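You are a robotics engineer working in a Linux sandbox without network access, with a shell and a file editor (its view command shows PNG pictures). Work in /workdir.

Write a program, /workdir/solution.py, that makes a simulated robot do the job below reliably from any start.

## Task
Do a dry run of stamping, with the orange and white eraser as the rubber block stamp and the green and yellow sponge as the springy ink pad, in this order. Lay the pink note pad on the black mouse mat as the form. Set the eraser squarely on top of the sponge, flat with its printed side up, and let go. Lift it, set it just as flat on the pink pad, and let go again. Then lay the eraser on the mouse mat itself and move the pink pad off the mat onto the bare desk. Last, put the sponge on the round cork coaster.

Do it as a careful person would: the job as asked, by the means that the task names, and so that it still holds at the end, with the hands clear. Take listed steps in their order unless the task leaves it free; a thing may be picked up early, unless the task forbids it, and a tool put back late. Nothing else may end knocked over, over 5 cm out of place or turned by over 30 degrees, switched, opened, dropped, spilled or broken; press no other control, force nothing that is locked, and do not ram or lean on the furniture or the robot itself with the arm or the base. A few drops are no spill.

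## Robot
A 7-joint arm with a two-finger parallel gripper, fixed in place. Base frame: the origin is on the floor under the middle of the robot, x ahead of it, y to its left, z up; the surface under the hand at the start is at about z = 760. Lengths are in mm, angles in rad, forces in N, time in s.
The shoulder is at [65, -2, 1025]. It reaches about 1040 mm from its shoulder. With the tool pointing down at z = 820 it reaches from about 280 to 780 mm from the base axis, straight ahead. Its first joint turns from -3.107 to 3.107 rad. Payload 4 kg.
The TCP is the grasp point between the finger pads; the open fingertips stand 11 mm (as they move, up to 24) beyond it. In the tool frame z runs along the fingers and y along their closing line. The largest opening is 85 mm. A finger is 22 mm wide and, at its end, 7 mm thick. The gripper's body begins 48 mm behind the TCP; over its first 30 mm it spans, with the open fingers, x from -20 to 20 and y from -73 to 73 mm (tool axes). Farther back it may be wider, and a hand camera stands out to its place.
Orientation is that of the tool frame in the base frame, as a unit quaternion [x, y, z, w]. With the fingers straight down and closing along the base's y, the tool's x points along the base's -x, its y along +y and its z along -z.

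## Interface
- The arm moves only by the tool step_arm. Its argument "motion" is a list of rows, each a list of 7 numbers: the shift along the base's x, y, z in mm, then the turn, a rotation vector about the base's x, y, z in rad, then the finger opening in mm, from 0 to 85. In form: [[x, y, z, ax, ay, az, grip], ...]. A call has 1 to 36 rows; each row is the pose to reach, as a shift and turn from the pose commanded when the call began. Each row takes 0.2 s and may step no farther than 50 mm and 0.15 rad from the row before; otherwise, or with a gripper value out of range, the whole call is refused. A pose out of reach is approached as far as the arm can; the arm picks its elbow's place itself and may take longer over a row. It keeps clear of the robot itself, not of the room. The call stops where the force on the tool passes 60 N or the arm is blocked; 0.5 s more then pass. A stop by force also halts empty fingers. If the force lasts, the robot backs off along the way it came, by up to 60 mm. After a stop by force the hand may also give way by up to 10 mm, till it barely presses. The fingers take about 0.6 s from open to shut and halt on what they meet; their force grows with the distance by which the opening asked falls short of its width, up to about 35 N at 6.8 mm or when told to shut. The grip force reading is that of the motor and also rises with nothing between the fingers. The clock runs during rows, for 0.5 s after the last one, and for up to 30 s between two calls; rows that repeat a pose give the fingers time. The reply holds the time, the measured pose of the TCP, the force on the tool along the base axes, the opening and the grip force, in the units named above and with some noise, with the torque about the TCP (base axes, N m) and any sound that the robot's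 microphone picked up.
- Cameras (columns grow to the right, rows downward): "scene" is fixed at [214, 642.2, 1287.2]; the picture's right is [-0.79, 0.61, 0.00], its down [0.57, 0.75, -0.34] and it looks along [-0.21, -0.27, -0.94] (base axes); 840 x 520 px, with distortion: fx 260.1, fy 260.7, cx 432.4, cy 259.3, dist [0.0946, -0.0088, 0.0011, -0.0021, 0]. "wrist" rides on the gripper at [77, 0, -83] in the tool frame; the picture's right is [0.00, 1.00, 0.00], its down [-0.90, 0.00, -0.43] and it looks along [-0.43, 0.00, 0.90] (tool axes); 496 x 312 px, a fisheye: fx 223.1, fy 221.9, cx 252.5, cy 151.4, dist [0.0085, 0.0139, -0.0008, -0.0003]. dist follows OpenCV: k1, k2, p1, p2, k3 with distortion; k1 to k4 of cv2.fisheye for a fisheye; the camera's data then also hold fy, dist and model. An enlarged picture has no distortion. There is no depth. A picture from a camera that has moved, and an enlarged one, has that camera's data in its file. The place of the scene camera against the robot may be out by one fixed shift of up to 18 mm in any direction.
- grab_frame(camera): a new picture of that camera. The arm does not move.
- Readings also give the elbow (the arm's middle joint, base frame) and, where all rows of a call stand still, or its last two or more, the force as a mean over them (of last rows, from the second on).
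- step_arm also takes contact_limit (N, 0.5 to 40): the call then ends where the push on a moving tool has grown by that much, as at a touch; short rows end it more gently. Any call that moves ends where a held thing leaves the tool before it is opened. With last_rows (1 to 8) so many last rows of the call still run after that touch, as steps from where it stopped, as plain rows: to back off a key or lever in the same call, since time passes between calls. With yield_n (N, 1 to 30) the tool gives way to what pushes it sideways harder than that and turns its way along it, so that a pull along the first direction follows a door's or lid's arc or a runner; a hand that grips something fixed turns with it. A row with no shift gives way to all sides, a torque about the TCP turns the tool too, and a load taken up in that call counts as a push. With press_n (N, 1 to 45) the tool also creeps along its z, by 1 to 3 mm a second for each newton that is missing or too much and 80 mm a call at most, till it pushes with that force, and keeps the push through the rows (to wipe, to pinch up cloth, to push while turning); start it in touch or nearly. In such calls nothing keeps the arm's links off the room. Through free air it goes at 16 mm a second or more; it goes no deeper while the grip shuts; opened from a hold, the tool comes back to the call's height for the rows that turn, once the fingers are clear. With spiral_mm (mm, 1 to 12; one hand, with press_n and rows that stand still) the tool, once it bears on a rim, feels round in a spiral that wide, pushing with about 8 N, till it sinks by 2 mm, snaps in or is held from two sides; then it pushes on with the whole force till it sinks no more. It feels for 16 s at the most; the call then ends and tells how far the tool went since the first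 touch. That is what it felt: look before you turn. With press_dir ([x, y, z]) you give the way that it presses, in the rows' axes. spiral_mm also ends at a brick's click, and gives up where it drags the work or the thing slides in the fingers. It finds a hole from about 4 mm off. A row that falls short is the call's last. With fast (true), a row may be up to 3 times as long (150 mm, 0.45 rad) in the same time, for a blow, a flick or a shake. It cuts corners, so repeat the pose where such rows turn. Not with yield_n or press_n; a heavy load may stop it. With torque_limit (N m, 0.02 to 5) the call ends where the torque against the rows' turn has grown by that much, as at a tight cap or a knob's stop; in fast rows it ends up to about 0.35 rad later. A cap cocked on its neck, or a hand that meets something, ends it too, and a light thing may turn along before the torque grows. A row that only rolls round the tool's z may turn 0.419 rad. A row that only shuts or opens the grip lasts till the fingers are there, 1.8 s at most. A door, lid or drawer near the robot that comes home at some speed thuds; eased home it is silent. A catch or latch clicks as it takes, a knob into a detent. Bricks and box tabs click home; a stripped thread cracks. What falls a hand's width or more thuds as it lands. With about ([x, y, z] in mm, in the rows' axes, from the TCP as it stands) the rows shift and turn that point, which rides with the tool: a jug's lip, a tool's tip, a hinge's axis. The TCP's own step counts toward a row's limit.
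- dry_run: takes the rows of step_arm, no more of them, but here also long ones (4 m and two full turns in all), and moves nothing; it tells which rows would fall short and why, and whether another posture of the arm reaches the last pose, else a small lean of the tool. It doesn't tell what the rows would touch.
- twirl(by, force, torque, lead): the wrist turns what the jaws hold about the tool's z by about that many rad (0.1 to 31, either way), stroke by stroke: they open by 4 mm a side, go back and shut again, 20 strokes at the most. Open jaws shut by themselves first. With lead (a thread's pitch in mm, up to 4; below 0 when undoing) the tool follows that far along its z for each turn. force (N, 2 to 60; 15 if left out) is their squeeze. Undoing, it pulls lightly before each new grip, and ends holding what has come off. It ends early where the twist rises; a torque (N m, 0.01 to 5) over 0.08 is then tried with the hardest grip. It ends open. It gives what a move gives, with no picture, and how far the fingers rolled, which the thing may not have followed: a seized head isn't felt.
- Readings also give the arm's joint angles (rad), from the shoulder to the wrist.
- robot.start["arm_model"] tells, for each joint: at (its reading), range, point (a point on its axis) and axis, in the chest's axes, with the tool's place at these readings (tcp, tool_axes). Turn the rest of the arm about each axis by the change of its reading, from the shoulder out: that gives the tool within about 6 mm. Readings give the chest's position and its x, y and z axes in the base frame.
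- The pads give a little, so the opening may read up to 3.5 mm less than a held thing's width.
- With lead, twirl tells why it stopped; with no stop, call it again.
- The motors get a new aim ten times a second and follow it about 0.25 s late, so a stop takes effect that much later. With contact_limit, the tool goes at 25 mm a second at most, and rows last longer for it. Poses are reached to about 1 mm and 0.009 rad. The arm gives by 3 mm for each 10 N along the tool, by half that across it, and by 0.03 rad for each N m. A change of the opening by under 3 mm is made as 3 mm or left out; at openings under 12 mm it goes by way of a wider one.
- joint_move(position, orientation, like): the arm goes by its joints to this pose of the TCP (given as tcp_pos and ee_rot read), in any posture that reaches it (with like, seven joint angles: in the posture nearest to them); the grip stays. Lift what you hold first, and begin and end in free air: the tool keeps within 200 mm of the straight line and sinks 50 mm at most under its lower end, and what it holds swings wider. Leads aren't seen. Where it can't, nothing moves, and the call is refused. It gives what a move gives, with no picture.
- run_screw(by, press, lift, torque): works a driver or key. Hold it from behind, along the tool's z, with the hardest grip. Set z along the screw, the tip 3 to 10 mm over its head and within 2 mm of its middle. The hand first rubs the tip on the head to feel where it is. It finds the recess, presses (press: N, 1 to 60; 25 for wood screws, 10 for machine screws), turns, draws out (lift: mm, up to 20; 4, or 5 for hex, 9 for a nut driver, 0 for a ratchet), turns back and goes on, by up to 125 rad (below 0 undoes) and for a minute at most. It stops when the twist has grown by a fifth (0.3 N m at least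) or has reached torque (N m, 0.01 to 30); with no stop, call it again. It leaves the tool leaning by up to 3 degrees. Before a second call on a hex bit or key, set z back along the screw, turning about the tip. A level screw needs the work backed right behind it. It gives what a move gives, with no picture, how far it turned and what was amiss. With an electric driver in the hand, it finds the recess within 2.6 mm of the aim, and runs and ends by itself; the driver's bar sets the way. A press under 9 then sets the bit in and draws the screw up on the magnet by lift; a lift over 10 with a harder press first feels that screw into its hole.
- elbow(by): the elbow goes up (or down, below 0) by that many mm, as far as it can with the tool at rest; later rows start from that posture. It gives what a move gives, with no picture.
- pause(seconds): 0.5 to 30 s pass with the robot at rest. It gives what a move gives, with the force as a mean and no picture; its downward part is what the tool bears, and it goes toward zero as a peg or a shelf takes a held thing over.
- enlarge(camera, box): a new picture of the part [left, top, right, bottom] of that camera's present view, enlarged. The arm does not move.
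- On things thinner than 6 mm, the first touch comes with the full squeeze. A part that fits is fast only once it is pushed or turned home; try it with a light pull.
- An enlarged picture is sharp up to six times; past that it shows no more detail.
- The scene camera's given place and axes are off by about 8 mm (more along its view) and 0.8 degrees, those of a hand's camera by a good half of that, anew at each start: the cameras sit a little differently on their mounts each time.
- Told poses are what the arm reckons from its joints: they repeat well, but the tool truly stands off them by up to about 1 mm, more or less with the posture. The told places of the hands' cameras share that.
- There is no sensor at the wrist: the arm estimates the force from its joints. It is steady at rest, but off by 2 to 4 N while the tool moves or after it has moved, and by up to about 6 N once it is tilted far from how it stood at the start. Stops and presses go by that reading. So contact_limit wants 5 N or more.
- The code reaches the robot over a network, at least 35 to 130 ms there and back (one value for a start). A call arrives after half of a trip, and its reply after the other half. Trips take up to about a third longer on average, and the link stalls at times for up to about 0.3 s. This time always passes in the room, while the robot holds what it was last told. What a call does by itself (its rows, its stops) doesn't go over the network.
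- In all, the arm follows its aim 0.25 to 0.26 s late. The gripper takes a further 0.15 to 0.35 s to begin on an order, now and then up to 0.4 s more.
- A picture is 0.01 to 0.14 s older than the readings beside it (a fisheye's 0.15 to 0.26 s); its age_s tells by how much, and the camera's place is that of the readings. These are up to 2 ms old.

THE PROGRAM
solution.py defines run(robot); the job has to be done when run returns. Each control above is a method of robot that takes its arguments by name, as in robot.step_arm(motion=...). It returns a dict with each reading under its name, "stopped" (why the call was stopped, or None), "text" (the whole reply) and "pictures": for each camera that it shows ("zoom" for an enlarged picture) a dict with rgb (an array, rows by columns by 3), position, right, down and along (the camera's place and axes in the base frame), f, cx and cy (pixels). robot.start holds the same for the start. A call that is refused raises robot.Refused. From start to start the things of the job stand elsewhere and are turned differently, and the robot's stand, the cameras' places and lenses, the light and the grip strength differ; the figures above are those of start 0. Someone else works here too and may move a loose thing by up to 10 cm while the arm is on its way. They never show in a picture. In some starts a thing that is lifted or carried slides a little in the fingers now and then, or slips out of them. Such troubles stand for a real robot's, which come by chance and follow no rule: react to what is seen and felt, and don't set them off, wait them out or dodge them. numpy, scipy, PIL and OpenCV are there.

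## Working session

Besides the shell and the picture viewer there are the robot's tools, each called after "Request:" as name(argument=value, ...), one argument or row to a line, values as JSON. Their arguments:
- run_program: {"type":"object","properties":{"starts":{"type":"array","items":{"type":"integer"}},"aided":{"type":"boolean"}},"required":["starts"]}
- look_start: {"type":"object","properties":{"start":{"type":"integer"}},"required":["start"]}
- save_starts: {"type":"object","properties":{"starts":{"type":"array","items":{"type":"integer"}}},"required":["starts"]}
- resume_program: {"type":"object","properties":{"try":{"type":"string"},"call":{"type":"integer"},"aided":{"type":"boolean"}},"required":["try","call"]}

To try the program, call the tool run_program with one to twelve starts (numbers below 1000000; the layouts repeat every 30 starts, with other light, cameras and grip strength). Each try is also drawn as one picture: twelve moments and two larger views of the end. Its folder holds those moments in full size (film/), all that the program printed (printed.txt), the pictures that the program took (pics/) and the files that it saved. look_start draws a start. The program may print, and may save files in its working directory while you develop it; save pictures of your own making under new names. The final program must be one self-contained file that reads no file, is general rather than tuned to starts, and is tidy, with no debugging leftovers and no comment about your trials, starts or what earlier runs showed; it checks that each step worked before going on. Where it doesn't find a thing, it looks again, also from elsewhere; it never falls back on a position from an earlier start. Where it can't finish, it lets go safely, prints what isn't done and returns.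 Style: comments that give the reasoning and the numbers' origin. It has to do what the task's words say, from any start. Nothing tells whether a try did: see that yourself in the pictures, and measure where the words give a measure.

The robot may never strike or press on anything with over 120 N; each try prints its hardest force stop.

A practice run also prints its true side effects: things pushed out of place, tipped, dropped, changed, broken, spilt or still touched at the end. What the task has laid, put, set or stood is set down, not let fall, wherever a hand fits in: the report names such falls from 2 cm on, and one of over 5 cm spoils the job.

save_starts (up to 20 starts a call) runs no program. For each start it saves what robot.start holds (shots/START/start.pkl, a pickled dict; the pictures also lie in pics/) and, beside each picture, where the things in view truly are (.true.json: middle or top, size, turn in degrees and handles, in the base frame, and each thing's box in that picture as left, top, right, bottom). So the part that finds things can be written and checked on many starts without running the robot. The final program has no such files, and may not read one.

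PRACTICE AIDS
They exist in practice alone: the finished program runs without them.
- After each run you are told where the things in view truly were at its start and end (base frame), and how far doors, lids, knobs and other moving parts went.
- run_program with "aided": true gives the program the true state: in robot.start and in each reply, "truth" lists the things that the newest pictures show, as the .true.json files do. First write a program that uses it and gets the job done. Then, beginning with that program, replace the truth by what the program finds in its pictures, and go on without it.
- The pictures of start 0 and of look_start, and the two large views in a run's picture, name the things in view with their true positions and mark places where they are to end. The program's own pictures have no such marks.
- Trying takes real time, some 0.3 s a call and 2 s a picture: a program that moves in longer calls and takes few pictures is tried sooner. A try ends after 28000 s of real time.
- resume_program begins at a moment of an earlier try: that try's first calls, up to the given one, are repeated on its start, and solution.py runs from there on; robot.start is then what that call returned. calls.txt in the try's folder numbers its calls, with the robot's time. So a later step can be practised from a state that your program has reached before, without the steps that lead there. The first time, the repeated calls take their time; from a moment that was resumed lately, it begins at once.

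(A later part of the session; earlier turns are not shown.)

```bash
cd /workdir; wc -l dev/main.py; sed -n 1,420p dev/main.py
```

```text
1130 dev/main.py
"""A dry run of stamping: pad to mat, eraser to sponge, pad and mat, pad to desk, sponge to coaster.

Everything is found through the hand camera, which is first calibrated on the note pad. The pictures
are gathered in a height map of the desk, and grips, places and routes are chosen on that map. Each
step is looked at afterwards and done again if it did not come off.

Lengths are in mm and angles in rad, in the robot's base frame unless a comment says otherwise.
"""
from collections import namedtuple
from contextlib import suppress

import cv2
import numpy as np
from scipy import ndimage, sparse
from scipy.optimize import least_squares
from scipy.spatial.transform import Rotation


class Mishap(Exception):
    """Something went wrong that another attempt may put right."""


# ------------------------------------------------------------------------------------- geometry

UP = np.array([0.0, 0.0, 1.0])
QUARTER = np.pi / 2


def wrap(angle, period=2 * np.pi):
    return (angle + period / 2) % period - period / 2


def spin(yaw):
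    return Rotation.from_rotvec(yaw * UP).as_matrix()


def grid(*axes):
    return np.stack(np.meshgrid(*axes, indexing="ij"), -1).astype(float)


def disc(diameter):
    return cv2.getStructuringElement(cv2.MORPH_ELLIPSE, (int(diameter) | 1,) * 2)


def morph(mask, operation, diameter):
    return cv2.morphologyEx(mask.astype(np.uint8), operation, disc(diameter)) > 0


class Pose(namedtuple("Pose", "pos axes")):
    """A place, and axes as the columns of a matrix."""

    def apply(self, points):
        return self.pos + points @ self.axes.T

    def local(self, points):
        return (points - self.pos) @ self.axes

    def then(self, other):
        return Pose(self.apply(other.pos), self.axes @ other.axes)

    def inverse(self):
        return Pose(self.local(np.zeros(3)), self.axes.T)

    def shifted(self, by):
        return Pose(self.pos + by, self.axes)

    def distance(self, other):
        return np.linalg.norm((self.pos - other.pos)[:2])

    @property
    def yaw(self):
        return np.arctan2(self.axes[1, 0], self.axes[0, 0])


# --------------------------------------------------------------------------------------- seeing

# Parts of the hand camera's 496 x 312 picture to enlarge: all of it, what lies ahead of the fingers,
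# what lies about them, and the very middle.
WIDE, AHEAD, CLOSE, NARROW = [0, 0, 496, 312], [70, 0, 435, 190], [115, 15, 390, 290], [160, 60, 345, 245]


def white_balance(rgb):
    """Gains that give the desk top its usual colour. It is the brightest and yellowest of the yellowish things."""
    r, g, b = cv2.split(cv2.GaussianBlur(rgb.astype(np.float32), (0, 0), 1.0) + 2)
    red, blue = np.log(r / g), np.log(b / g)
    wood = (red > -0.15) & (red < 0.5) & (blue < -0.25) & (blue > -0.8) & (r < 250)
    if not wood.any():
        return np.ones(3)
    wood &= g >= 0.95 * np.percentile(g[wood], 95)
    wood &= blue <= np.percentile(blue[wood], 40)
    return np.exp([0.2 - np.median(red[wood]), 0, -0.48 - np.median(blue[wood])])


class View:
    """An enlarged, hence undistorted, picture of the hand camera."""

    def __init__(self, picture, mount, gains):
        self.rgb = picture["rgb"].astype(np.float32)
        self.f, self.centre = picture["f"], np.array([picture["cx"], picture["cy"]])
        self.told = Pose(np.array(picture["position"]),
                         np.column_stack([picture[axis] for axis in ("right", "down", "along")]))
        self.correct(mount)
        smooth = cv2.GaussianBlur(self.rgb, (0, 0), 1.0) + 2
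        self.clipped = smooth[..., 0] > 252     # overexposed, so that gains would mean nothing
        self.r, self.g, self.b = cv2.split(np.where(self.clipped[..., None], smooth, smooth * np.float32(gains)))
        # Log ratios of the colours change little with shadow and exposure.
        self.red, self.blue = np.log(self.r / self.g), np.log(self.b / self.g)
        # The desk top is the brightest yellowish thing about, so it gives the scale of brightness.
        self.yellowish = (((self.red > 0.05) | self.clipped) & (self.red < 0.45)
                          & (self.blue < -0.3) & (self.blue > -0.75))
        self.light = self.g / np.percentile(self.g[self.yellowish] if self.yellowish.any() else self.g, 95)

    def correct(self, mount):
        """Allow for how the camera truly sits: a shift and a rotation vector in its own axes."""
        self.camera = self.told.then(Pose(mount[:3], Rotation.from_rotvec(mount[3:]).as_matrix()))

    def project(self, points):
        ahead = self.camera.local(points)
        return ahead[..., :2] / np.maximum(ahead[..., 2:], 1.0) * self.f + self.centre

    def rays(self, pixels):
        return np.column_stack([(pixels - self.centre) / self.f, np.ones(len(pixels))]) @ self.camera.axes.T

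    def onto(self, pixels, z):
        """The points at height z that these pixels show."""
        rays = self.rays(pixels)
        return self.camera.pos + rays * (z - self.camera.pos[2]) / np.minimum(rays[:, 2:], -1e-3)

    def sample(self, image, points):
        """The image's values at a 2-d array of points; 0 outside the picture."""
        at = self.project(points).astype(np.float32)
        return cv2.remap(image.astype(np.float32), at[..., 0], at[..., 1], cv2.INTER_LINEAR)

    def grain(self, point):
        """The size of a pixel at that point."""
        return np.linalg.norm(point - self.camera.pos) / self.f


# Colours as (red, blue) log ratios: desk and cork (0.2, -0.48), floor (0.1, -0.1), pad (0.3, 0.05),
# sleeve (0.6, -1), sponge (-0.35, -0.3). The mat has a fifth of the desk's brightness.
def wooden(view):
    return view.yellowish & (view.light > 0.35)


def black(view):
    return view.light < 0.35


def orange(view):
    # The glossy sleeve mirrors white and purple light, but stays redder than wood or pad.
    return (((view.red > 0.39) & (view.red < 1.1) & (view.blue < np.minimum(2 * view.red - 1, 0.15)) & (view.g > 14))
            | (view.clipped & (view.red > 0.28) & (view.blue < -0.5)))


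def green(view):
    return (view.red < -0.13) & (view.red > -0.9) & (view.blue < -0.13)


def pink(view):
    # Glare washes the paper out; differences of the colours survive that better than their ratios.
    # Among dark things it is overexposed, and is then told from desk and floor by its blue alone.
    red, blue = view.r - view.g, view.b - view.g
    return (((red + blue > np.minimum(26, 0.28 * view.g)) & (blue > -0.25 * red) & (blue < 0.9 * red)
             & (view.red < 0.65) & (view.g > 35)) | (view.clipped & (blue > -1)))


class Thing:
    """A flat thing. Its pose is the middle of its underside, with x along its length.

    It is known by the coloured part of its top: `face` is the size of that, `shift` its place along
    x and `corner` the radius of its corners. `squeeze` is how far below its width the fingers are
    asked to shut, and `lean` the lean of the tool that suits it best.
    """

    def __init__(self, name, size, colour, face=None, shift=0.0, corner=0.0, squeeze=7.0, lean=0.0):
        self.name, self.size, self.colour = name, np.array(size, float), colour
        self.squeeze, self.lean, self.height = squeeze, lean, size[2]
        self.face = np.array(face or size[:2], float)
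        self.middle = np.array([shift, 0, self.height])
        self.sole = grid(*(np.linspace(-side / 2, side / 2, 7) for side in size[:2]), [0]).reshape(-1, 3)
        # Sixteen points on the straight part of each edge of the face, and their outward normals.
        self.normals = np.repeat([[1.0, 0, 0], [-1, 0, 0], [0, 1, 0], [0, -1, 0]], 16, axis=0)
        half = np.r_[self.face / 2, 0]
        along = np.cross(UP, self.normals) * np.tile(np.linspace(-1, 1, 16), 4)[:, None]
        self.rim = self.middle + self.normals * half + along * (half - corner - 2)


# The sizes are those measured on the things. The fingers reach their full force 7 mm under a rigid
# thing's width; the sponge holds with about 7 N when squashed by a third. Upright fingers hold a thin
# thing with the whole width of their tips; the coaster is so far off that the sponge's have to lean.
PAD = Thing("note pad", (76, 76, 10), pink)
ERASER = Thing("eraser", (62, 22, 12), orange, face=(38, 22.4), shift=-11)
SPONGE = Thing("sponge", (96, 66, 32), green, face=(94.6, 65), corner=7, squeeze=22, lean=0.61)
MAT = Thing("mouse mat", (320, 274, 3), black, corner=20)
COASTER = Thing("coaster", (100, 100, 6), wooden)
DESK = Thing("bare desk", (0, 0, 0), wooden)

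# `fit` is the share of the rim at which an edge was seen; `edges` are those pixels, for all the rim.
Sighting = namedtuple("Sighting", "pose fit edges seen")


def find_edges(view, thing, pose, colour, reach):
    """Across each rim point, the innermost strong edge within `reach` that has the colour inside.

    An edge farther out would be the foot of a side or a shadow.
    """
    pixel = view.grain(pose.pos)
    steps = np.arange(-reach - 4 * pixel, reach + 4 * pixel, pixel / 3)
    lines = pose.apply(thing.rim[:, None] + steps[:, None] * thing.normals[:, None])
    slope = ndimage.gaussian_filter1d(view.sample(view.rgb, lines), 2.5, axis=1, order=1, mode="nearest")
    slope = np.linalg.norm(slope, axis=2)
    inside = np.roll(view.sample(colour, lines), 9, axis=1) > 0.5       # three pixels farther in
    peaks = (inside & (slope >= np.roll(slope, 1, 1)) & (slope > np.roll(slope, -1, 1))
             & (np.abs(steps) < reach + pixel) & (slope > 0.6))
    strength = np.where(peaks, slope, 0)
    first = (strength > 0.5 * strength.max(1, keepdims=True)).argmax(1)
    return view.project(lines[np.arange(len(first)), first]), peaks.any(1)


def misfit(view, thing, pose, edges):
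    """How far outside the rim each edge pixel lies, in the plane of the face."""
    eye, rays = pose.local(view.camera.pos), view.rays(edges) @ pose.axes
    hits = eye + rays * (thing.height - eye[2]) / rays[:, 2:]
    return ((hits - thing.rim) * thing.normals).sum(1)


def track(view, thing, guess, height_doubt=2.0):
    """Fit the level face to the picture's edges, from a guess that is a few mm off at most."""
    doubt, colour = np.array([20, 20, height_doubt, 0.3]), thing.colour(view)

    def posed(x):
        return Pose(guess.pos + x[:3] * doubt[:3], spin(guess.yaw + x[3] * doubt[3]))

    def residuals(x):
        off = misfit(view, thing, posed(x), edges)[seen]
        return np.r_[off / np.sqrt(1 + 4 * np.abs(off) / reach), 0.4 * x]      # stray edges count less

    x = np.zeros(4)
    for reach in (1.5 + 0.06 * thing.face[1], 0.8 + 0.03 * thing.face[1], 1.2):
        edges, seen = find_edges(view, thing, posed(x), colour, reach)
        x = least_squares(residuals, x, method="lm").x
    pose = posed(x)
    seen &= np.abs(misfit(view, thing, pose, edges)) < 0.4 + view.grain(pose.pos)
    # The colour has to fill the face and to end at its rim; a patch of lit keys does neither.
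    inner, outer = view.sample(colour, pose.apply(np.array([
        thing.middle + 0.6 * (thing.rim - thing.middle), thing.rim + (4 + thing.height / 2) * thing.normals])))
    return Sighting(pose, seen.mean() * (inner.mean() > 0.5 > outer.mean()), edges, seen)


def guesses(view, thing, level):
    """Poses to fit from, for each patch of the thing's colour, if it lay at height `level`."""
    patches = morph(thing.colour(view), cv2.MORPH_OPEN, 3).astype(np.uint8)
    for outline in cv2.findContours(patches, cv2.RETR_EXTERNAL, cv2.CHAIN_APPROX_SIMPLE)[0]:
        if cv2.contourArea(outline) < 25:
            continue
        points = view.onto(outline[:, 0].astype(float), level + thing.height)
        middle, sides, degrees = cv2.minAreaRect(points[:, :2].astype(np.float32))
        yaw = np.radians(degrees) + QUARTER * (sides[1] > sides[0])
        missing = thing.face - sorted(sides, reverse=True)
        if (np.abs(missing) > 0.55 * thing.face).any():
            continue
        patch = Pose(np.r_[middle, level + thing.height], spin(yaw))
        if thing is ERASER:
            # Its x points to the white end, which is much bluer than anything that it may lie on.
            ends = np.outer([1, -1], np.linspace(23, 36, 9))[..., None] * [1, 0, 0]
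            white = view.sample(view.b * (view.red < 0.22) * (view.blue > -0.3), patch.apply(ends)).mean(1)
            patch = Pose(patch.pos, spin(yaw + np.pi * white.argmax()))
        # A patch of the wrong size is partly hidden or takes in a side: one of its corners is true.
        for shift in grid(*([-m / 2, m / 2] if abs(m) > 5 else [0] for m in missing), [0]).reshape(-1, 3):
            yield Pose(patch.apply(shift - thing.middle), patch.axes)


def has_white_end(view, pose):
    """Whether bare rubber shows beside the sleeve: in any light it is less red by 0.4, and bluer."""
    patch = grid(np.linspace(-7, 7, 8), np.linspace(-8, 8, 5), [0]).reshape(-1, 3) + ERASER.middle
    both = pose.apply(np.array([patch, patch + [ERASER.size[0] / 2, 0, 0]]))
    red, blue = (np.diff(np.median(view.sample(ratio, both), axis=1))[0] for ratio in (view.red, view.blue))
    return red < -0.35 and blue > 0.1


def best_sighting(view, thing, poses, height_doubt=2.0):
    """The best fit from these poses, or None if not even two sides' worth of edge is there."""
    sightings = [track(view, thing, pose, height_doubt) for pose in poses]
    good = [s for s in sightings if s.fit > 0.45 and (thing is not ERASER or has_white_end(view, s.pose))]
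    return max(good, key=lambda s: s.fit, default=None)


def confirms(view, thing, pose):
    """Whether a partly hidden thing is where it should be: a piece of an edge each way will do."""
    sighting = track(view, thing, pose, height_doubt=4)
    return sighting.pose.distance(pose) < 6 and sighting.seen.reshape(2, -1).sum(1).min() >= 4


def shows_print(view, pose):
    """Whether the top of the sleeve bears letters: strokes under 6 mm wide, a quarter darker than it."""
    top = grid(np.arange(-16, 16, 0.3), np.arange(-8, 8, 0.3), [0])[:, :, 0] + ERASER.middle
    red = np.log(view.sample(cv2.GaussianBlur(view.rgb[..., 0], (0, 0), 0.7), pose.apply(top)) + 5)
    return np.percentile(cv2.morphologyEx(red, cv2.MORPH_BLACKHAT, disc(6 / 0.3)), 92) > 0.08


def solve_mount(views, sightings, level=None):
    """Find how the camera sits on the hand from views of the note pad, and the desk's height with it.

    Returns the mount, the pad's pose and the rms misfit. The mount is off by some 5 mm and 0.01 rad.
    """
    doubt = np.array([5, 5, 5, 0.01, 0.01, 0.01])
    first = sightings[0].pose

    def residuals(x):
        parts = [x[:6], [0 if level is None else 10 * (x[8] - level)]]
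        for view, sighting in zip(views, sightings):
            view.correct(x[:6] * doubt)
            alike = wrap(x[9] - sighting.pose.yaw, QUARTER)         # the pad is square
            pose = Pose(x[6:9], spin(sighting.pose.yaw + alike))
            parts.append(misfit(view, PAD, pose, sighting.edges)[sighting.seen] / 2)
        return np.concatenate(parts)

    fit = least_squares(residuals, np.r_[np.zeros(6), first.pos, first.yaw], x_scale="jac")
    return fit.x[:6] * doubt, Pose(fit.x[6:9], spin(fit.x[9])), 2 * np.sqrt(np.mean(fit.fun[7:] ** 2))


def front_edge(view, pad):
    """A frame on the desk's front edge, with y inward: the longest border of wood this side of the pad."""
    wood = morph(wooden(view), cv2.MORPH_OPEN, 3)
    border = np.argwhere(wood & ~morph(wood, cv2.MORPH_ERODE, 3))[:, ::-1].astype(float)
    points = view.onto(border, pad.pos[2]) - pad.pos
    points = points[np.linalg.norm(points, axis=1) < 500]
    inward = [spin(azimuth(pad.pos) + turn)[:, 0] for turn in np.arange(-1.1, 1.1, 0.008)]
    depths = np.arange(-300, 0, 3.0)
    votes = np.array([np.histogram(points @ normal, depths)[0] for normal in inward])
    which, row = np.unravel_index(votes.argmax(), votes.shape)
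    line = points[np.abs(points @ inward[which] - depths[row] - 1.5) < 4]
    if len(line) < 100:
        raise Mishap("the desk's front edge is not to be seen")
    along = np.linalg.svd(line - line.mean(0), full_matrices=False)[2][0]
    along *= np.sign(np.cross(UP, along) @ inward[which])
    foot = line.mean(0) - along * (line.mean(0) @ along)
    return Pose(pad.pos + foot, spin(np.arctan2(along[1], along[0])))


# ------------------------------------------------------------------------------------- the desk

class Desk:
    """A map of the desk top, and where the things of the job were last seen."""

    CELL = 2.0
    CORNER = np.array([-800.0, -100.0])     # of the map, in the frame of the front edge
    # What is not seen to be bare is taken to be as high as what stands there: the keyboard (32) on
    # the desk, the mouse (44) on the mat, the computer beyond the mat. Narrow marks are cables.
    ON_DESK, ON_MAT, BEYOND_MAT, CABLE = 33.0, 45.0, 450.0, 7.0
    # The monitor's screen hangs over the desk from this depth and height on; from BACK on lie its
    # foot, cables and other clutter, where the hand has no business.
    SCREEN_DEPTH, SCREEN_HEIGHT, BACK = 345.0, 165.0, 420.0

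    def __init__(self, frame):
        self.frame, self.level = frame, frame.pos[2]
        self.local = grid(np.arange(self.CORNER[0], 800, self.CELL),
                          np.arange(self.CORNER[1], 500, self.CELL), [0])[:, :, 0]
        self.points, self.depth = frame.apply(self.local), self.local[..., 1]
        self.bare_wood, self.bare_mat = np.zeros(self.depth.shape, bool), np.ones(self.depth.shape, bool)
        self.mouse, self.poses = self.ON_MAT, {}

    def cells(self, points):
        index = np.rint((self.frame.local(points)[..., :2] - self.CORNER) / self.CELL).astype(int)
        return tuple(np.moveaxis(np.clip(index, 0, np.array(self.depth.shape) - 1), -1, 0))

    def cover(self, thing, margin=0.0, pose=None):
        """The cells under a thing."""
        offset = np.abs((pose or self.poses[thing]).local(self.points)[..., :2])
        if thing is COASTER:
            return np.linalg.norm(offset, axis=-1) <= thing.size[0] / 2 + margin
        return (offset <= thing.size[:2] / 2 + margin).all(-1)

    def hidden(self, view, things):
        """The cells that these things keep the camera from seeing."""
        mask = np.zeros(self.depth.shape, np.uint8)
        for thing, pose in things.items():
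            corners = pose.apply(np.vstack([thing.sole, thing.sole + thing.height * UP]))
            shade = self.cells(view.onto(view.project(corners), self.level + MAT.height))
            cv2.fillConvexPoly(mask, cv2.convexHull(np.column_stack(shade[::-1]).astype(np.int32)), 1)
        return morph(mask, cv2.MORPH_DILATE, 10 / self.CELL)

    def beyond_mat(self):
        """How far each cell lies past the end of the mat that is away from the keyboard's side."""
        middle = self.frame.local(self.poses[MAT].pos)[0]
        return np.sign(middle) * (self.local[..., 0] - middle) - MAT.size[0] / 2

    def heights(self, without=()):
        """The height of each cell over the desk top; 0 also in front of the desk."""
        mat = self.cover(MAT)
        unknown = ~np.where(mat, self.bare_mat, self.bare_wood) & (self.depth > 0)
        heights = self.CABLE * morph(unknown, cv2.MORPH_OPEN, 5 / self.CELL)
        solid = np.select([mat, self.beyond_mat() > 0], [self.mouse, self.BEYOND_MAT], self.ON_DESK)
        heights = np.where(morph(unknown, cv2.MORPH_OPEN, 22 / self.CELL), solid, heights)
        return np.maximum(heights, self.known_heights(without)).astype(np.float32)

    def known_heights(self, without):
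        """Those of the mat and the things of the job alone."""
        return np.max([self.cover(thing) * (pose.pos[2] + thing.height - self.level)
                       for thing, pose in self.poses.items() if thing not in without], axis=0)

    def note(self, thing, pose):
        """A thing that lies low has nothing else under it."""
        self.poses[thing] = pose
        if pose.pos[2] < self.level + MAT.height + 1:
            under = self.cover(thing, 3)
            self.bare_wood |= under
            self.bare_mat |= under

    def see_wood(self, view):
        """A cell is bare once any picture has shown wood there; others may have had it hidden."""
        near = np.linalg.norm(self.points - view.camera.pos, axis=-1) < 2.2 * view.f     # pixels under 2.2 mm
        self.bare_wood |= near & (view.sample(wooden(view), self.points) > 0.5)

    def see_things(self, view, held=None):
        """Note which of the three loose things the picture shows, and return them."""
        seen = []
        for thing in (SPONGE, PAD, ERASER):     # the eraser last: it may lie on the others
            if thing is held:
                continue
```

```bash
cd /workdir; sed -n 420,800p dev/main.py
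```

```text
                continue
            others = (thing, held, ERASER)
            heights, ground = self.heights(without=others), self.known_heights(without=others)
            poses = []
            # A guess holds good if it lies at the height of what the map has under it. Where the map
            # is not sure that it is bare, the thing may as well lie on what is known to be there.
            for level in (0, MAT.height + PAD.height, self.ON_DESK):
                for pose in guesses(view, thing, self.level + level):
                    under = self.cells(pose.apply(thing.sole * 0.6))
                    floors = [np.median(heights[under]), np.median(ground[under])]
                    poses += [pose.shifted((floor - level) * UP) for floor in set(floors) if abs(floor - level) < 5]
            poses = [pose for pose in poses if -30 < self.frame.local(pose.pos)[1] < self.BACK]
            sighting, old = best_sighting(view, thing, poses, height_doubt=0), self.poses.get(thing)
            # A partial view is less exact, so it only confirms the old pose where it can. Farther from
            # that than anybody would move the thing, it is taken for a chance likeness.
            whole = sighting and sighting.fit > 0.7
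            if old and not whole and confirms(view, thing, old):
                seen.append(thing)
            elif whole or (sighting and old and sighting.pose.distance(old) < 150):
                self.note(thing, sighting.pose)
                seen.append(thing)
        return seen

    def find_mat(self, view):
        """Roughly, as the black rectangle of its size that is best framed by wood."""
        dark, wood = (view.sample(colour(view), self.points)[::2, ::2] for colour in (black, wooden))
        offsets = grid(*[np.arange(-220, 221, 2 * self.CELL)] * 2, [0])[:, :, 0]
        best = (0.6, None)      # a mat in full view scores about 1.7
        for turn in np.arange(-0.4, 0.41, 0.05):
            outside = (np.abs(offsets @ spin(turn))[..., :2] - MAT.size[:2] / 2).max(-1)
            inside, border = (mask / mask.sum() for mask in (outside < 0, np.abs(outside - 7) < 7))
            score = (cv2.filter2D(dark - 2 * wood, -1, inside, borderType=cv2.BORDER_CONSTANT)
                     + cv2.filter2D(wood, -1, border, borderType=cv2.BORDER_CONSTANT))
            if score.max() > best[0]:
                middle = self.points[::2, ::2][np.unravel_index(score.argmax(), score.shape)]
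                best = (score.max(), Pose(middle, spin(self.frame.yaw + turn)))
        return best[1]

    def see_mat(self, view):
        """Map what stands on the mat, besides the things of the job.

        The mouse is as black as the cloth, but bluer, and it has an outline where the cloth is even.
        """
        points, grain = self.points + MAT.height * UP, view.grain(self.poses[MAT].pos)
        smooth = cv2.GaussianBlur(view.rgb, (0, 0), 2 / grain) + 2
        blue = view.sample(np.log(smooth[..., 2] / smooth[..., 1]), points)
        slope = view.sample(np.hypot(*np.gradient(np.log(view.g + 6))), points)
        things = {thing: pose for thing, pose in self.poses.items() if thing is not MAT}
        cloth = self.cover(MAT, -8) & ~self.hidden(view, things)
        bluish = cloth & (blue > np.median(blue[cloth]) + 0.1)
        # White is the maker's print on the cloth, unless it is a glint beside a wide bluish patch.
        white = view.sample((view.light > 0.4) & (np.abs(view.red) < 0.25) & (view.blue < 0), points) > 0.1
        glints = morph(morph(bluish & ~white, cv2.MORPH_OPEN, 20 / self.CELL), cv2.MORPH_DILATE, 36 / self.CELL)
        cloth &= ~morph(white & ~glints, cv2.MORPH_DILATE, 10 / self.CELL)
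        edges = cloth & (slope > 4 * np.median(slope[cloth]))
        # Coloured light makes the cloth bluer too, but without edges.
        odd = edges | (cloth & bluish & morph(edges, cv2.MORPH_DILATE, 16 / self.CELL))
        odd = ndimage.binary_fill_holes(morph(odd, cv2.MORPH_CLOSE, 14 / self.CELL))
        # The outline has gaps; the hull of a thick patch and the edges round it closes them.
        cores, count = ndimage.label(morph(odd, cv2.MORPH_OPEN, 28 / self.CELL))
        hulls = np.zeros(odd.shape, np.uint8)
        for core in range(1, count + 1):
            body = np.argwhere(odd & morph(cores == core, cv2.MORPH_DILATE, 30 / self.CELL))
            # What is seen of it may be its top, which stands a tenth nearer to the camera than it seems.
            body = np.vstack([body, 0.9 * body + 0.1 * np.array(self.cells(view.camera.pos))])
            cv2.fillConvexPoly(hulls, cv2.convexHull(np.rint(body[:, ::-1]).astype(np.int32)), 1)
        # The last 6 mm of a rounded black thing fade into the cloth.
        self.bare_mat = ~odd & ~morph(hulls, cv2.MORPH_DILATE, 12 / self.CELL)
        # Being rounded, it has its full height only some 14 mm inside that rim.
        self.mouse = np.minimum(10 + 2.5 * self.CELL * ndimage.distance_transform_edt(~self.bare_mat), self.ON_MAT)

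    def see_coaster(self, view):
        """Whether the picture shows the coaster, or a strip of it where it was seen last; notes its place.

        Cork has the desk's colour, but is several times as speckled.
        """
        brightness = np.log(view.rgb[..., 1] + 8)
        speckle = np.abs(cv2.GaussianBlur(brightness, (0, 0), 0.8) - cv2.GaussianBlur(brightness, (0, 0), 2.5))
        speckle = cv2.medianBlur(np.clip(4000 * speckle, 0, 255).astype(np.uint8), 11)
        # Small dark spots belong to the cork. Cables and the edges of things would look speckled too.
        spots = ndimage.label(~wooden(view), np.ones((3, 3)))[0]
        wood = morph((spots == 0) | (np.bincount(spots.ravel()) < 60)[spots], cv2.MORPH_ERODE, 9)
        if not wood.any():
            return False
        cork = speckle > 2.2 * np.percentile(speckle[wood], 30) + 8
        evidence = view.sample(wood * np.where(cork, 1, -1), self.points + COASTER.height * UP)
        kernel = disc(COASTER.size[0] / self.CELL).astype(np.float32)
        # The score is the share of the disc that shows cork, less the share that shows plain wood.
        score = np.where(self.depth < self.BACK, cv2.filter2D(evidence, -1, kernel / kernel.sum()), -1)
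        best = Pose(self.points[np.unravel_index(score.argmax(), score.shape)], self.frame.axes)
        old = self.poses.get(COASTER)
        before = score[self.cells(old.pos)] if old else 0
        # A partial view fits many places, so it only counts against the old one where it is far better.
        if score.max() > 0.9 or score.max() > max(before, 0) + (0.35 if old else 0.5):
            self.note(COASTER, best)
            return True
        return before > 0.01

    def places(self, thing, support):
        """The poses in which a thing may be set on a support."""
        base = self.free_spot(thing, support) if support in (MAT, DESK) else self.poses[support]
        # Any turn suits the round coaster; elsewhere the sides are set parallel, on the sponge lengthwise.
        step = np.pi / 12 if support is COASTER else QUARTER if PAD in (thing, support) else np.pi
        return [base.then(Pose(support.height * UP, spin(turn))) for turn in np.arange(0, 6.2, step)]

    def free_spot(self, thing, support):
        """The nearest spot on the mat or the bare desk with room for a thing and the fingers."""
        free = (np.abs(self.heights(without=(thing,)) - support.height) < 1) & (self.depth > -3)
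        # The hand needs more room than the fingers beside the computer and under the monitor.
        free &= (self.beyond_mat() < -30) & (self.depth < 300)
        if support is DESK:     # well off the mat, and out of the way of the sponge and the fingers round it
            free &= ~self.cover(MAT, 15) & ~self.cover(COASTER, 40)
        room = ndimage.distance_transform_edt(free) * self.CELL
        footprint = (100, 76) if thing is PAD else (62, 50)     # with the open fingers
        room = ndimage.minimum_filter(room, (np.array(footprint) // self.CELL).astype(int) | 1)
        if room.max() == 0:
            raise Mishap(f"there is no room on the {support.name}")
        # A long way is a risk too: a mm more to spare is worth 25 mm of it.
        score = np.minimum(room, 15) - np.linalg.norm(self.points - self.poses[thing].pos, axis=-1) / 25
        score[room == 0] = -np.inf
        return Pose(self.points[np.unravel_index(score.argmax(), score.shape)], self.frame.axes)

    def rests_on(self, thing, support):
        """Whether a thing was last seen where the task wants it."""
        pose, base = self.poses[thing], self.frame if support is DESK else self.poses[support]
        top = base.pos[2] + support.height
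        # It would not lie flat with a rim on anything higher. The eraser does not count: it lies on top.
        highest = self.level + self.known_heights(without=(thing, ERASER))[self.cover(thing, 3)].max()
        if abs(pose.pos[2] - top) > 4 or highest > top + 1:
            return False
        if support is DESK:
            return True
        if support is MAT:
            return not (self.cover(thing) & ~self.cover(MAT)).any()
        # "Squarely": in the middle, and lengthwise along the sponge.
        askew = support is SPONGE and abs(wrap(pose.yaw - base.yaw, np.pi)) > 0.15
        return pose.distance(base) < (20 if support is COASTER else 10) and not askew

    def route(self, thing, outline, start, goal, turn):
        """Points 10 mm apart along the way on which a thing would come to least harm if it slipped out.

        That way keeps over level, low ground, off the front edge and away from the monitor at the back.
        """
        cell, depth, points = 2 * self.CELL, self.depth[::2, ::2], self.points[::2, ::2]
        heights = np.minimum(self.heights(without=(thing,)), 60)[::2, ::2]
        swept = np.vstack([outline @ spin(start.yaw - self.frame.yaw + t).T for t in np.linspace(0, turn, 9)])
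        kernel = np.zeros((41, 41), np.uint8)
        cv2.fillConvexPoly(kernel, cv2.convexHull(np.rint(swept[:, 1::-1] / cell + 20).astype(np.int32)), 1)
        top = cv2.dilate(heights, cv2.dilate(kernel, disc(16 / cell)))
        bottom = cv2.erode(heights, disc(thing.size[0] / 2 / cell))
        # It would tumble off a step, and worst off the mouse; a fall off the desk could not be put right at all.
        ground = (top - bottom) / 3 + top / 20 + 15 * (top > 40)
        cost = (1 + ground + np.maximum(depth - 180, 0) / 10 + np.exp(np.minimum(45 - depth, 60) / 10)).ravel()
        index = np.arange(cost.size).reshape(heights.shape)
        pairs = [(index[1:], index[:-1], 1), (index[:, 1:], index[:, :-1], 1),
                 (index[1:, 1:], index[:-1, :-1], 2 ** 0.5), (index[1:, :-1], index[:-1, 1:], 2 ** 0.5)]
        graph = sum(sparse.csr_matrix((length * (cost[a] + cost[b]).ravel(), (a.ravel(), b.ravel())), (cost.size,) * 2)
                    for a, b, length in pairs)
        first, last = (index[tuple(i // 2 for i in self.cells(pose.pos))] for pose in (start, goal))
        toward_goal = sparse.csgraph.dijkstra(graph, directed=False, indices=last, return_predecessors=True)[1]
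        nodes = [first]
        while nodes[-1] != last:
            nodes.append(toward_goal[nodes[-1]])
        path = ndimage.gaussian_filter1d(points.reshape(-1, 3)[nodes], 2, axis=0, mode="nearest")
        path = np.vstack([start.pos, path[2:-2], goal.pos])[:, :2]
        run = np.r_[0, np.cumsum(np.linalg.norm(np.diff(path, axis=0), axis=1))]
        marks = np.linspace(0, run[-1], int(run[-1] / 10) + 2)
        return np.column_stack([np.interp(marks, run, axis) for axis in path.T] + [np.full(len(marks), self.level)])


# -------------------------------------------------------------------------------------- the arm

# From the robot's description.
SHOULDER = np.array([60.0, 0.0, 1025.0])
UPPER_ARM, FOREARM = 421.0, 314.0
WRIST = 309.0                               # from the wrist's middle to the TCP
REACH = 720.0                               # from the shoulder to the wrist; 735 with a straight elbow
CAMERA = np.array([77.0, 0.0, -83.0])       # in the tool frame
LOOK_DOWN = 0.445                           # the lean at which the camera looks straight down
WIDEST = 85.0
DESK_LEVEL = 760.0                          # roughly; it is measured before anything is picked up


def azimuth(point):
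    return np.arctan2(point[1] - SHOULDER[1], point[0] - SHOULDER[0])


def tool_axes(yaw, lean):
    """The fingers close level; the camera's side faces `yaw`, and the fingers lean toward it."""
    c, s = np.cos(lean), np.sin(lean)
    return spin(yaw) @ np.array([[c, 0, s], [0, -1, 0], [s, 0, -c]])


def lean_of(tool):
    return np.arctan2(tool.axes[2, 0], -tool.axes[2, 2])


def facing(tool):
    """How far the camera's side is turned from straight outward: about the last joint's angle."""
    return wrap(tool.yaw - azimuth(tool.pos))


def stretch(tool):
    return np.linalg.norm(tool.apply(-WRIST * UP) - SHOULDER)


def bend(tool):
    """How far the wrist is bent down from the forearm's line, and how far aside, with the elbow up.

    It must not be straightened and bent back up: the last joints would wind themselves to their limits.
    """
    wrist, length = tool.apply(-WRIST * UP), stretch(tool)
    cosine = (length ** 2 + FOREARM ** 2 - UPPER_ARM ** 2) / (2 * length * FOREARM)
    forearm = np.arccos((SHOULDER - wrist)[2] / length) - np.arccos(min(cosine, 1))     # from straight down
    out, aside, up = tool.axes[:, 2] @ spin(azimuth(wrist))
    return forearm - np.arctan2(out, -up), np.arcsin(aside)


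def eased(tool, least=0.3):
    """The pose with as much less lean as it takes to keep the wrist bent down."""
    while bend(tool)[0] < least and lean_of(tool) > 0.02:
        tool = Pose(tool.pos, tool_axes(tool.yaw, lean_of(tool) - 0.02))
    return tool


def fingertip(opening):
    """How far the fingertips stand beyond the TCP: they swing on links of 57 mm, 24 beyond at most."""
    return 24 - 57.15 + np.sqrt(57.15 ** 2 - (opening / 2 - 5.5) ** 2)


def hand_outline(opening):
    """Points on the hand, in the tool frame."""
    tip, y = fingertip(opening), opening / 2
    parts = [grid([-11, 0, 11], [y, y + 7], [tip, tip - 18]),           # finger
             grid([-14, 0, 14], [y, y + 14, y + 27], [tip - 37]),       # knuckle
             grid([-20, 20], [0, 35, 73], [-48]),                       # body
             grid([-45, 95], [0, 45], [-83]),                           # camera
             grid([-45, 45], [0, 45], [-200, -WRIST])]                  # wrist
    half = np.vstack([part.reshape(-1, 3) for part in parts])
    return np.vstack([half, half * [1, -1, 1]])


class Grip:
    """A way to hold a thing; `tool` is the tool's pose in the thing's frame."""

    def __init__(self, thing, quarters, lean):
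        self.thing, self.width = thing, thing.size[1 - quarters % 2]
        self.opening, self.shut = min(self.width + 16, WIDEST), self.width - thing.squeeze
        # The fingers reach as far down the sides as they can without touching what lies under them.
        # The sponge is high enough to leave more, since it gives and its fingers shut farther.
        tip, spare = fingertip(self.width if thing is not SPONGE else self.shut), 5 if thing is SPONGE else 1.3
        axes = tool_axes(quarters * QUARTER, lean)
        pos = -axes[:, 2] * (tip - thing.height / 2)
        pos[2] = spare + tip * np.cos(lean) + 11 * np.sin(lean)
        self.tool = Pose(pos, axes)
        self.cost = 10 * abs(lean - thing.lean) + (self.width - thing.size[1]) / 8

    def outline(self, opening):
        """Points on the hand and the thing, in the thing's frame."""
        return np.vstack([self.tool.apply(hand_outline(opening)), self.thing.sole])


def swing(grip, start, goal):
    """The turn that takes a held thing from one pose to another within the last joint's range."""
    first, last = start.then(grip.tool), goal.then(grip.tool)
    return facing(last) - facing(first) + wrap(azimuth(last.pos) - azimuth(first.pos))


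def turning(path, start, turn):
    """Level poses along a path, turning evenly."""
    return [Pose(pos, spin(start.yaw + part)) for pos, part in zip(path, np.linspace(0, turn, len(path)))]


class Arm:
    """Moves of the tool, given as poses whose closing line is level."""

    def __init__(self, robot):
        self.robot, self.opening = robot, WIDEST
        self.gains = white_balance(robot.start["pictures"]["wrist"]["rgb"])
        self.read(robot.start)

    def read(self, reply):
        self.tool = Pose(np.array(reply["tcp_pos"]), Rotation.from_quat(reply["ee_rot"]).as_matrix())
        self.width, self.force = reply["grip_width"], reply["grip_force"]
        joints = reply["joint angles"]
        self.swivel, self.roll = joints[2], joints[4] + joints[6]       # of the elbow, and of the hand

    def rows(self, poses, speed):
        """Tool poses 0.2 s apart. The yaw goes the way round that keeps the last joint in its range."""
        keys = np.array([[*p.pos, facing(p), lean_of(p)] for p in [self.tool, *poses]])
        keys[0, 3] = self.roll + wrap(keys[0, 3] - self.roll)
        keys[:, 3] += np.unwrap([azimuth(key) for key in keys])
        steps = np.diff(keys, axis=0)
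        time = np.r_[0, np.cumsum(np.maximum(np.linalg.norm(steps[:, :3], axis=1) / (0.2 * speed),
                                             np.linalg.norm(steps[:, 3:], axis=1) / 0.13) + 1e-6)]
        ticks = np.linspace(0, time[-1], int(time[-1]) + 2)[1:]
        rows = np.column_stack([np.interp(ticks, time, column) for column in keys.T])
        return [Pose(row[:3], tool_axes(*row[3:])) for row in rows]

    def move(self, *poses, speed=200.0, feel=False):
        """Go through these poses. With `feel`, stop at a touch, and return whether there was one."""
        rows = self.rows(poses, speed)
        rows.append(rows[-1])       # lets the arm settle before a picture
        for first in range(0, len(rows), 36):
            motion = [[*(row.pos - self.tool.pos).tolist(),
                       *Rotation.from_matrix(row.axes @ self.tool.axes.T).as_rotvec().tolist(), float(self.opening)]
                      for row in rows[first:first + 36]]
            # 6 N is just clear of the force estimate's drift.
            reply = self.robot.step_arm(motion=motion, **({"contact_limit": 6} if feel else {}))
            self.read(reply)
            if reply["stopped"]:
                if feel:
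                    return True
                raise Mishap(reply["stopped"])
        if np.linalg.norm(self.tool.pos - poses[-1].pos) > 8:
            raise Mishap("the arm fell short of its aim")
        return False

    def glide(self, tool):
        """Go to a pose through free air with an empty hand, wrist bent and elbow up."""
        if abs(self.swivel) > 0.6:
            self.read(self.robot.elbow(by=200))
        least = min(0.3, bend(self.tool)[0], bend(tool)[0])
        self.move(*[eased(row, least) for row in self.rows([tool], 200)[:-1]], tool)

    def fingers(self, opening):
        self.opening = opening
        self.read(self.robot.step_arm(motion=[[0, 0, 0, 0, 0, 0, float(opening)]]))

    def holds(self, grip):
        """Empty fingers stop at the opening asked and report under 1 N; the soft sponge gives 4 N or more."""
        return self.force > 2 and self.width < grip.width + 3

    def withdraw(self, distance):
        """Back out along the tool's axis, the one way in which the hand sweeps no new room."""
        self.move(self.tool.shifted(-distance * self.tool.axes[:, 2]), speed=120)

    def look(self, box, mount):
        return View(self.robot.enlarge(camera="wrist", box=box)["pictures"]["zoom"], mount, self.gains)


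def viewpoint(target, height, yaw, lean=LOOK_DOWN):
    """The tool pose from which the camera looks at a point from `height` above it."""
    axes = tool_axes(yaw, lean)
    camera = target + height * (UP - np.tan(lean - LOOK_DOWN) * spin(yaw)[:, 0])
    return Pose(camera - axes @ CAMERA, axes)


# -------------------------------------------------------------------------------------- the job

STEPS = [(PAD, MAT), (ERASER, SPONGE), (ERASER, PAD), (ERASER, MAT), (PAD, DESK), (SPONGE, COASTER)]
ATTEMPTS = 8
LEANS = (0, 0.25, LOOK_DOWN, 0.61, 0.75, 0.9)
TRAVEL = 95.0       # height of the TCP over the desk with an empty hand: the fingers clear the mouse
CLEARANCE = 14.0    # under a carried thing: room for it to slide and tilt, yet no fall to speak of
SHORT = 130.0       # from this far off, a carried thing does not yet hide its place


class Job:
    def __init__(self, robot):
        self.arm, self.refused = Arm(robot), robot.Refused
        self.mount, self.desk = np.zeros(6), None
        self.grip = self.source = None      # while something is held: how, and where it came from

    # ---- looking

    def look(self, box=CLOSE):
        """Take a picture and enter it in the map; returns it with the things that it shows."""
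        view = self.arm.look(box, self.mount)
        if not self.grip:
            self.desk.see_wood(view)
        return view, self.desk.see_things(view, self.grip and self.grip.thing)

    def travel(self, tool):
        """Go to a pose with an empty hand, first rising clear of all that lies on the desk."""
        low = self.desk.level + TRAVEL - self.arm.tool.pos[2]
        if low > 5:
            self.arm.withdraw(low / -self.arm.tool.axes[2, 2])
        self.arm.glide(tool)

    def station(self, x, depth=45.0):
```

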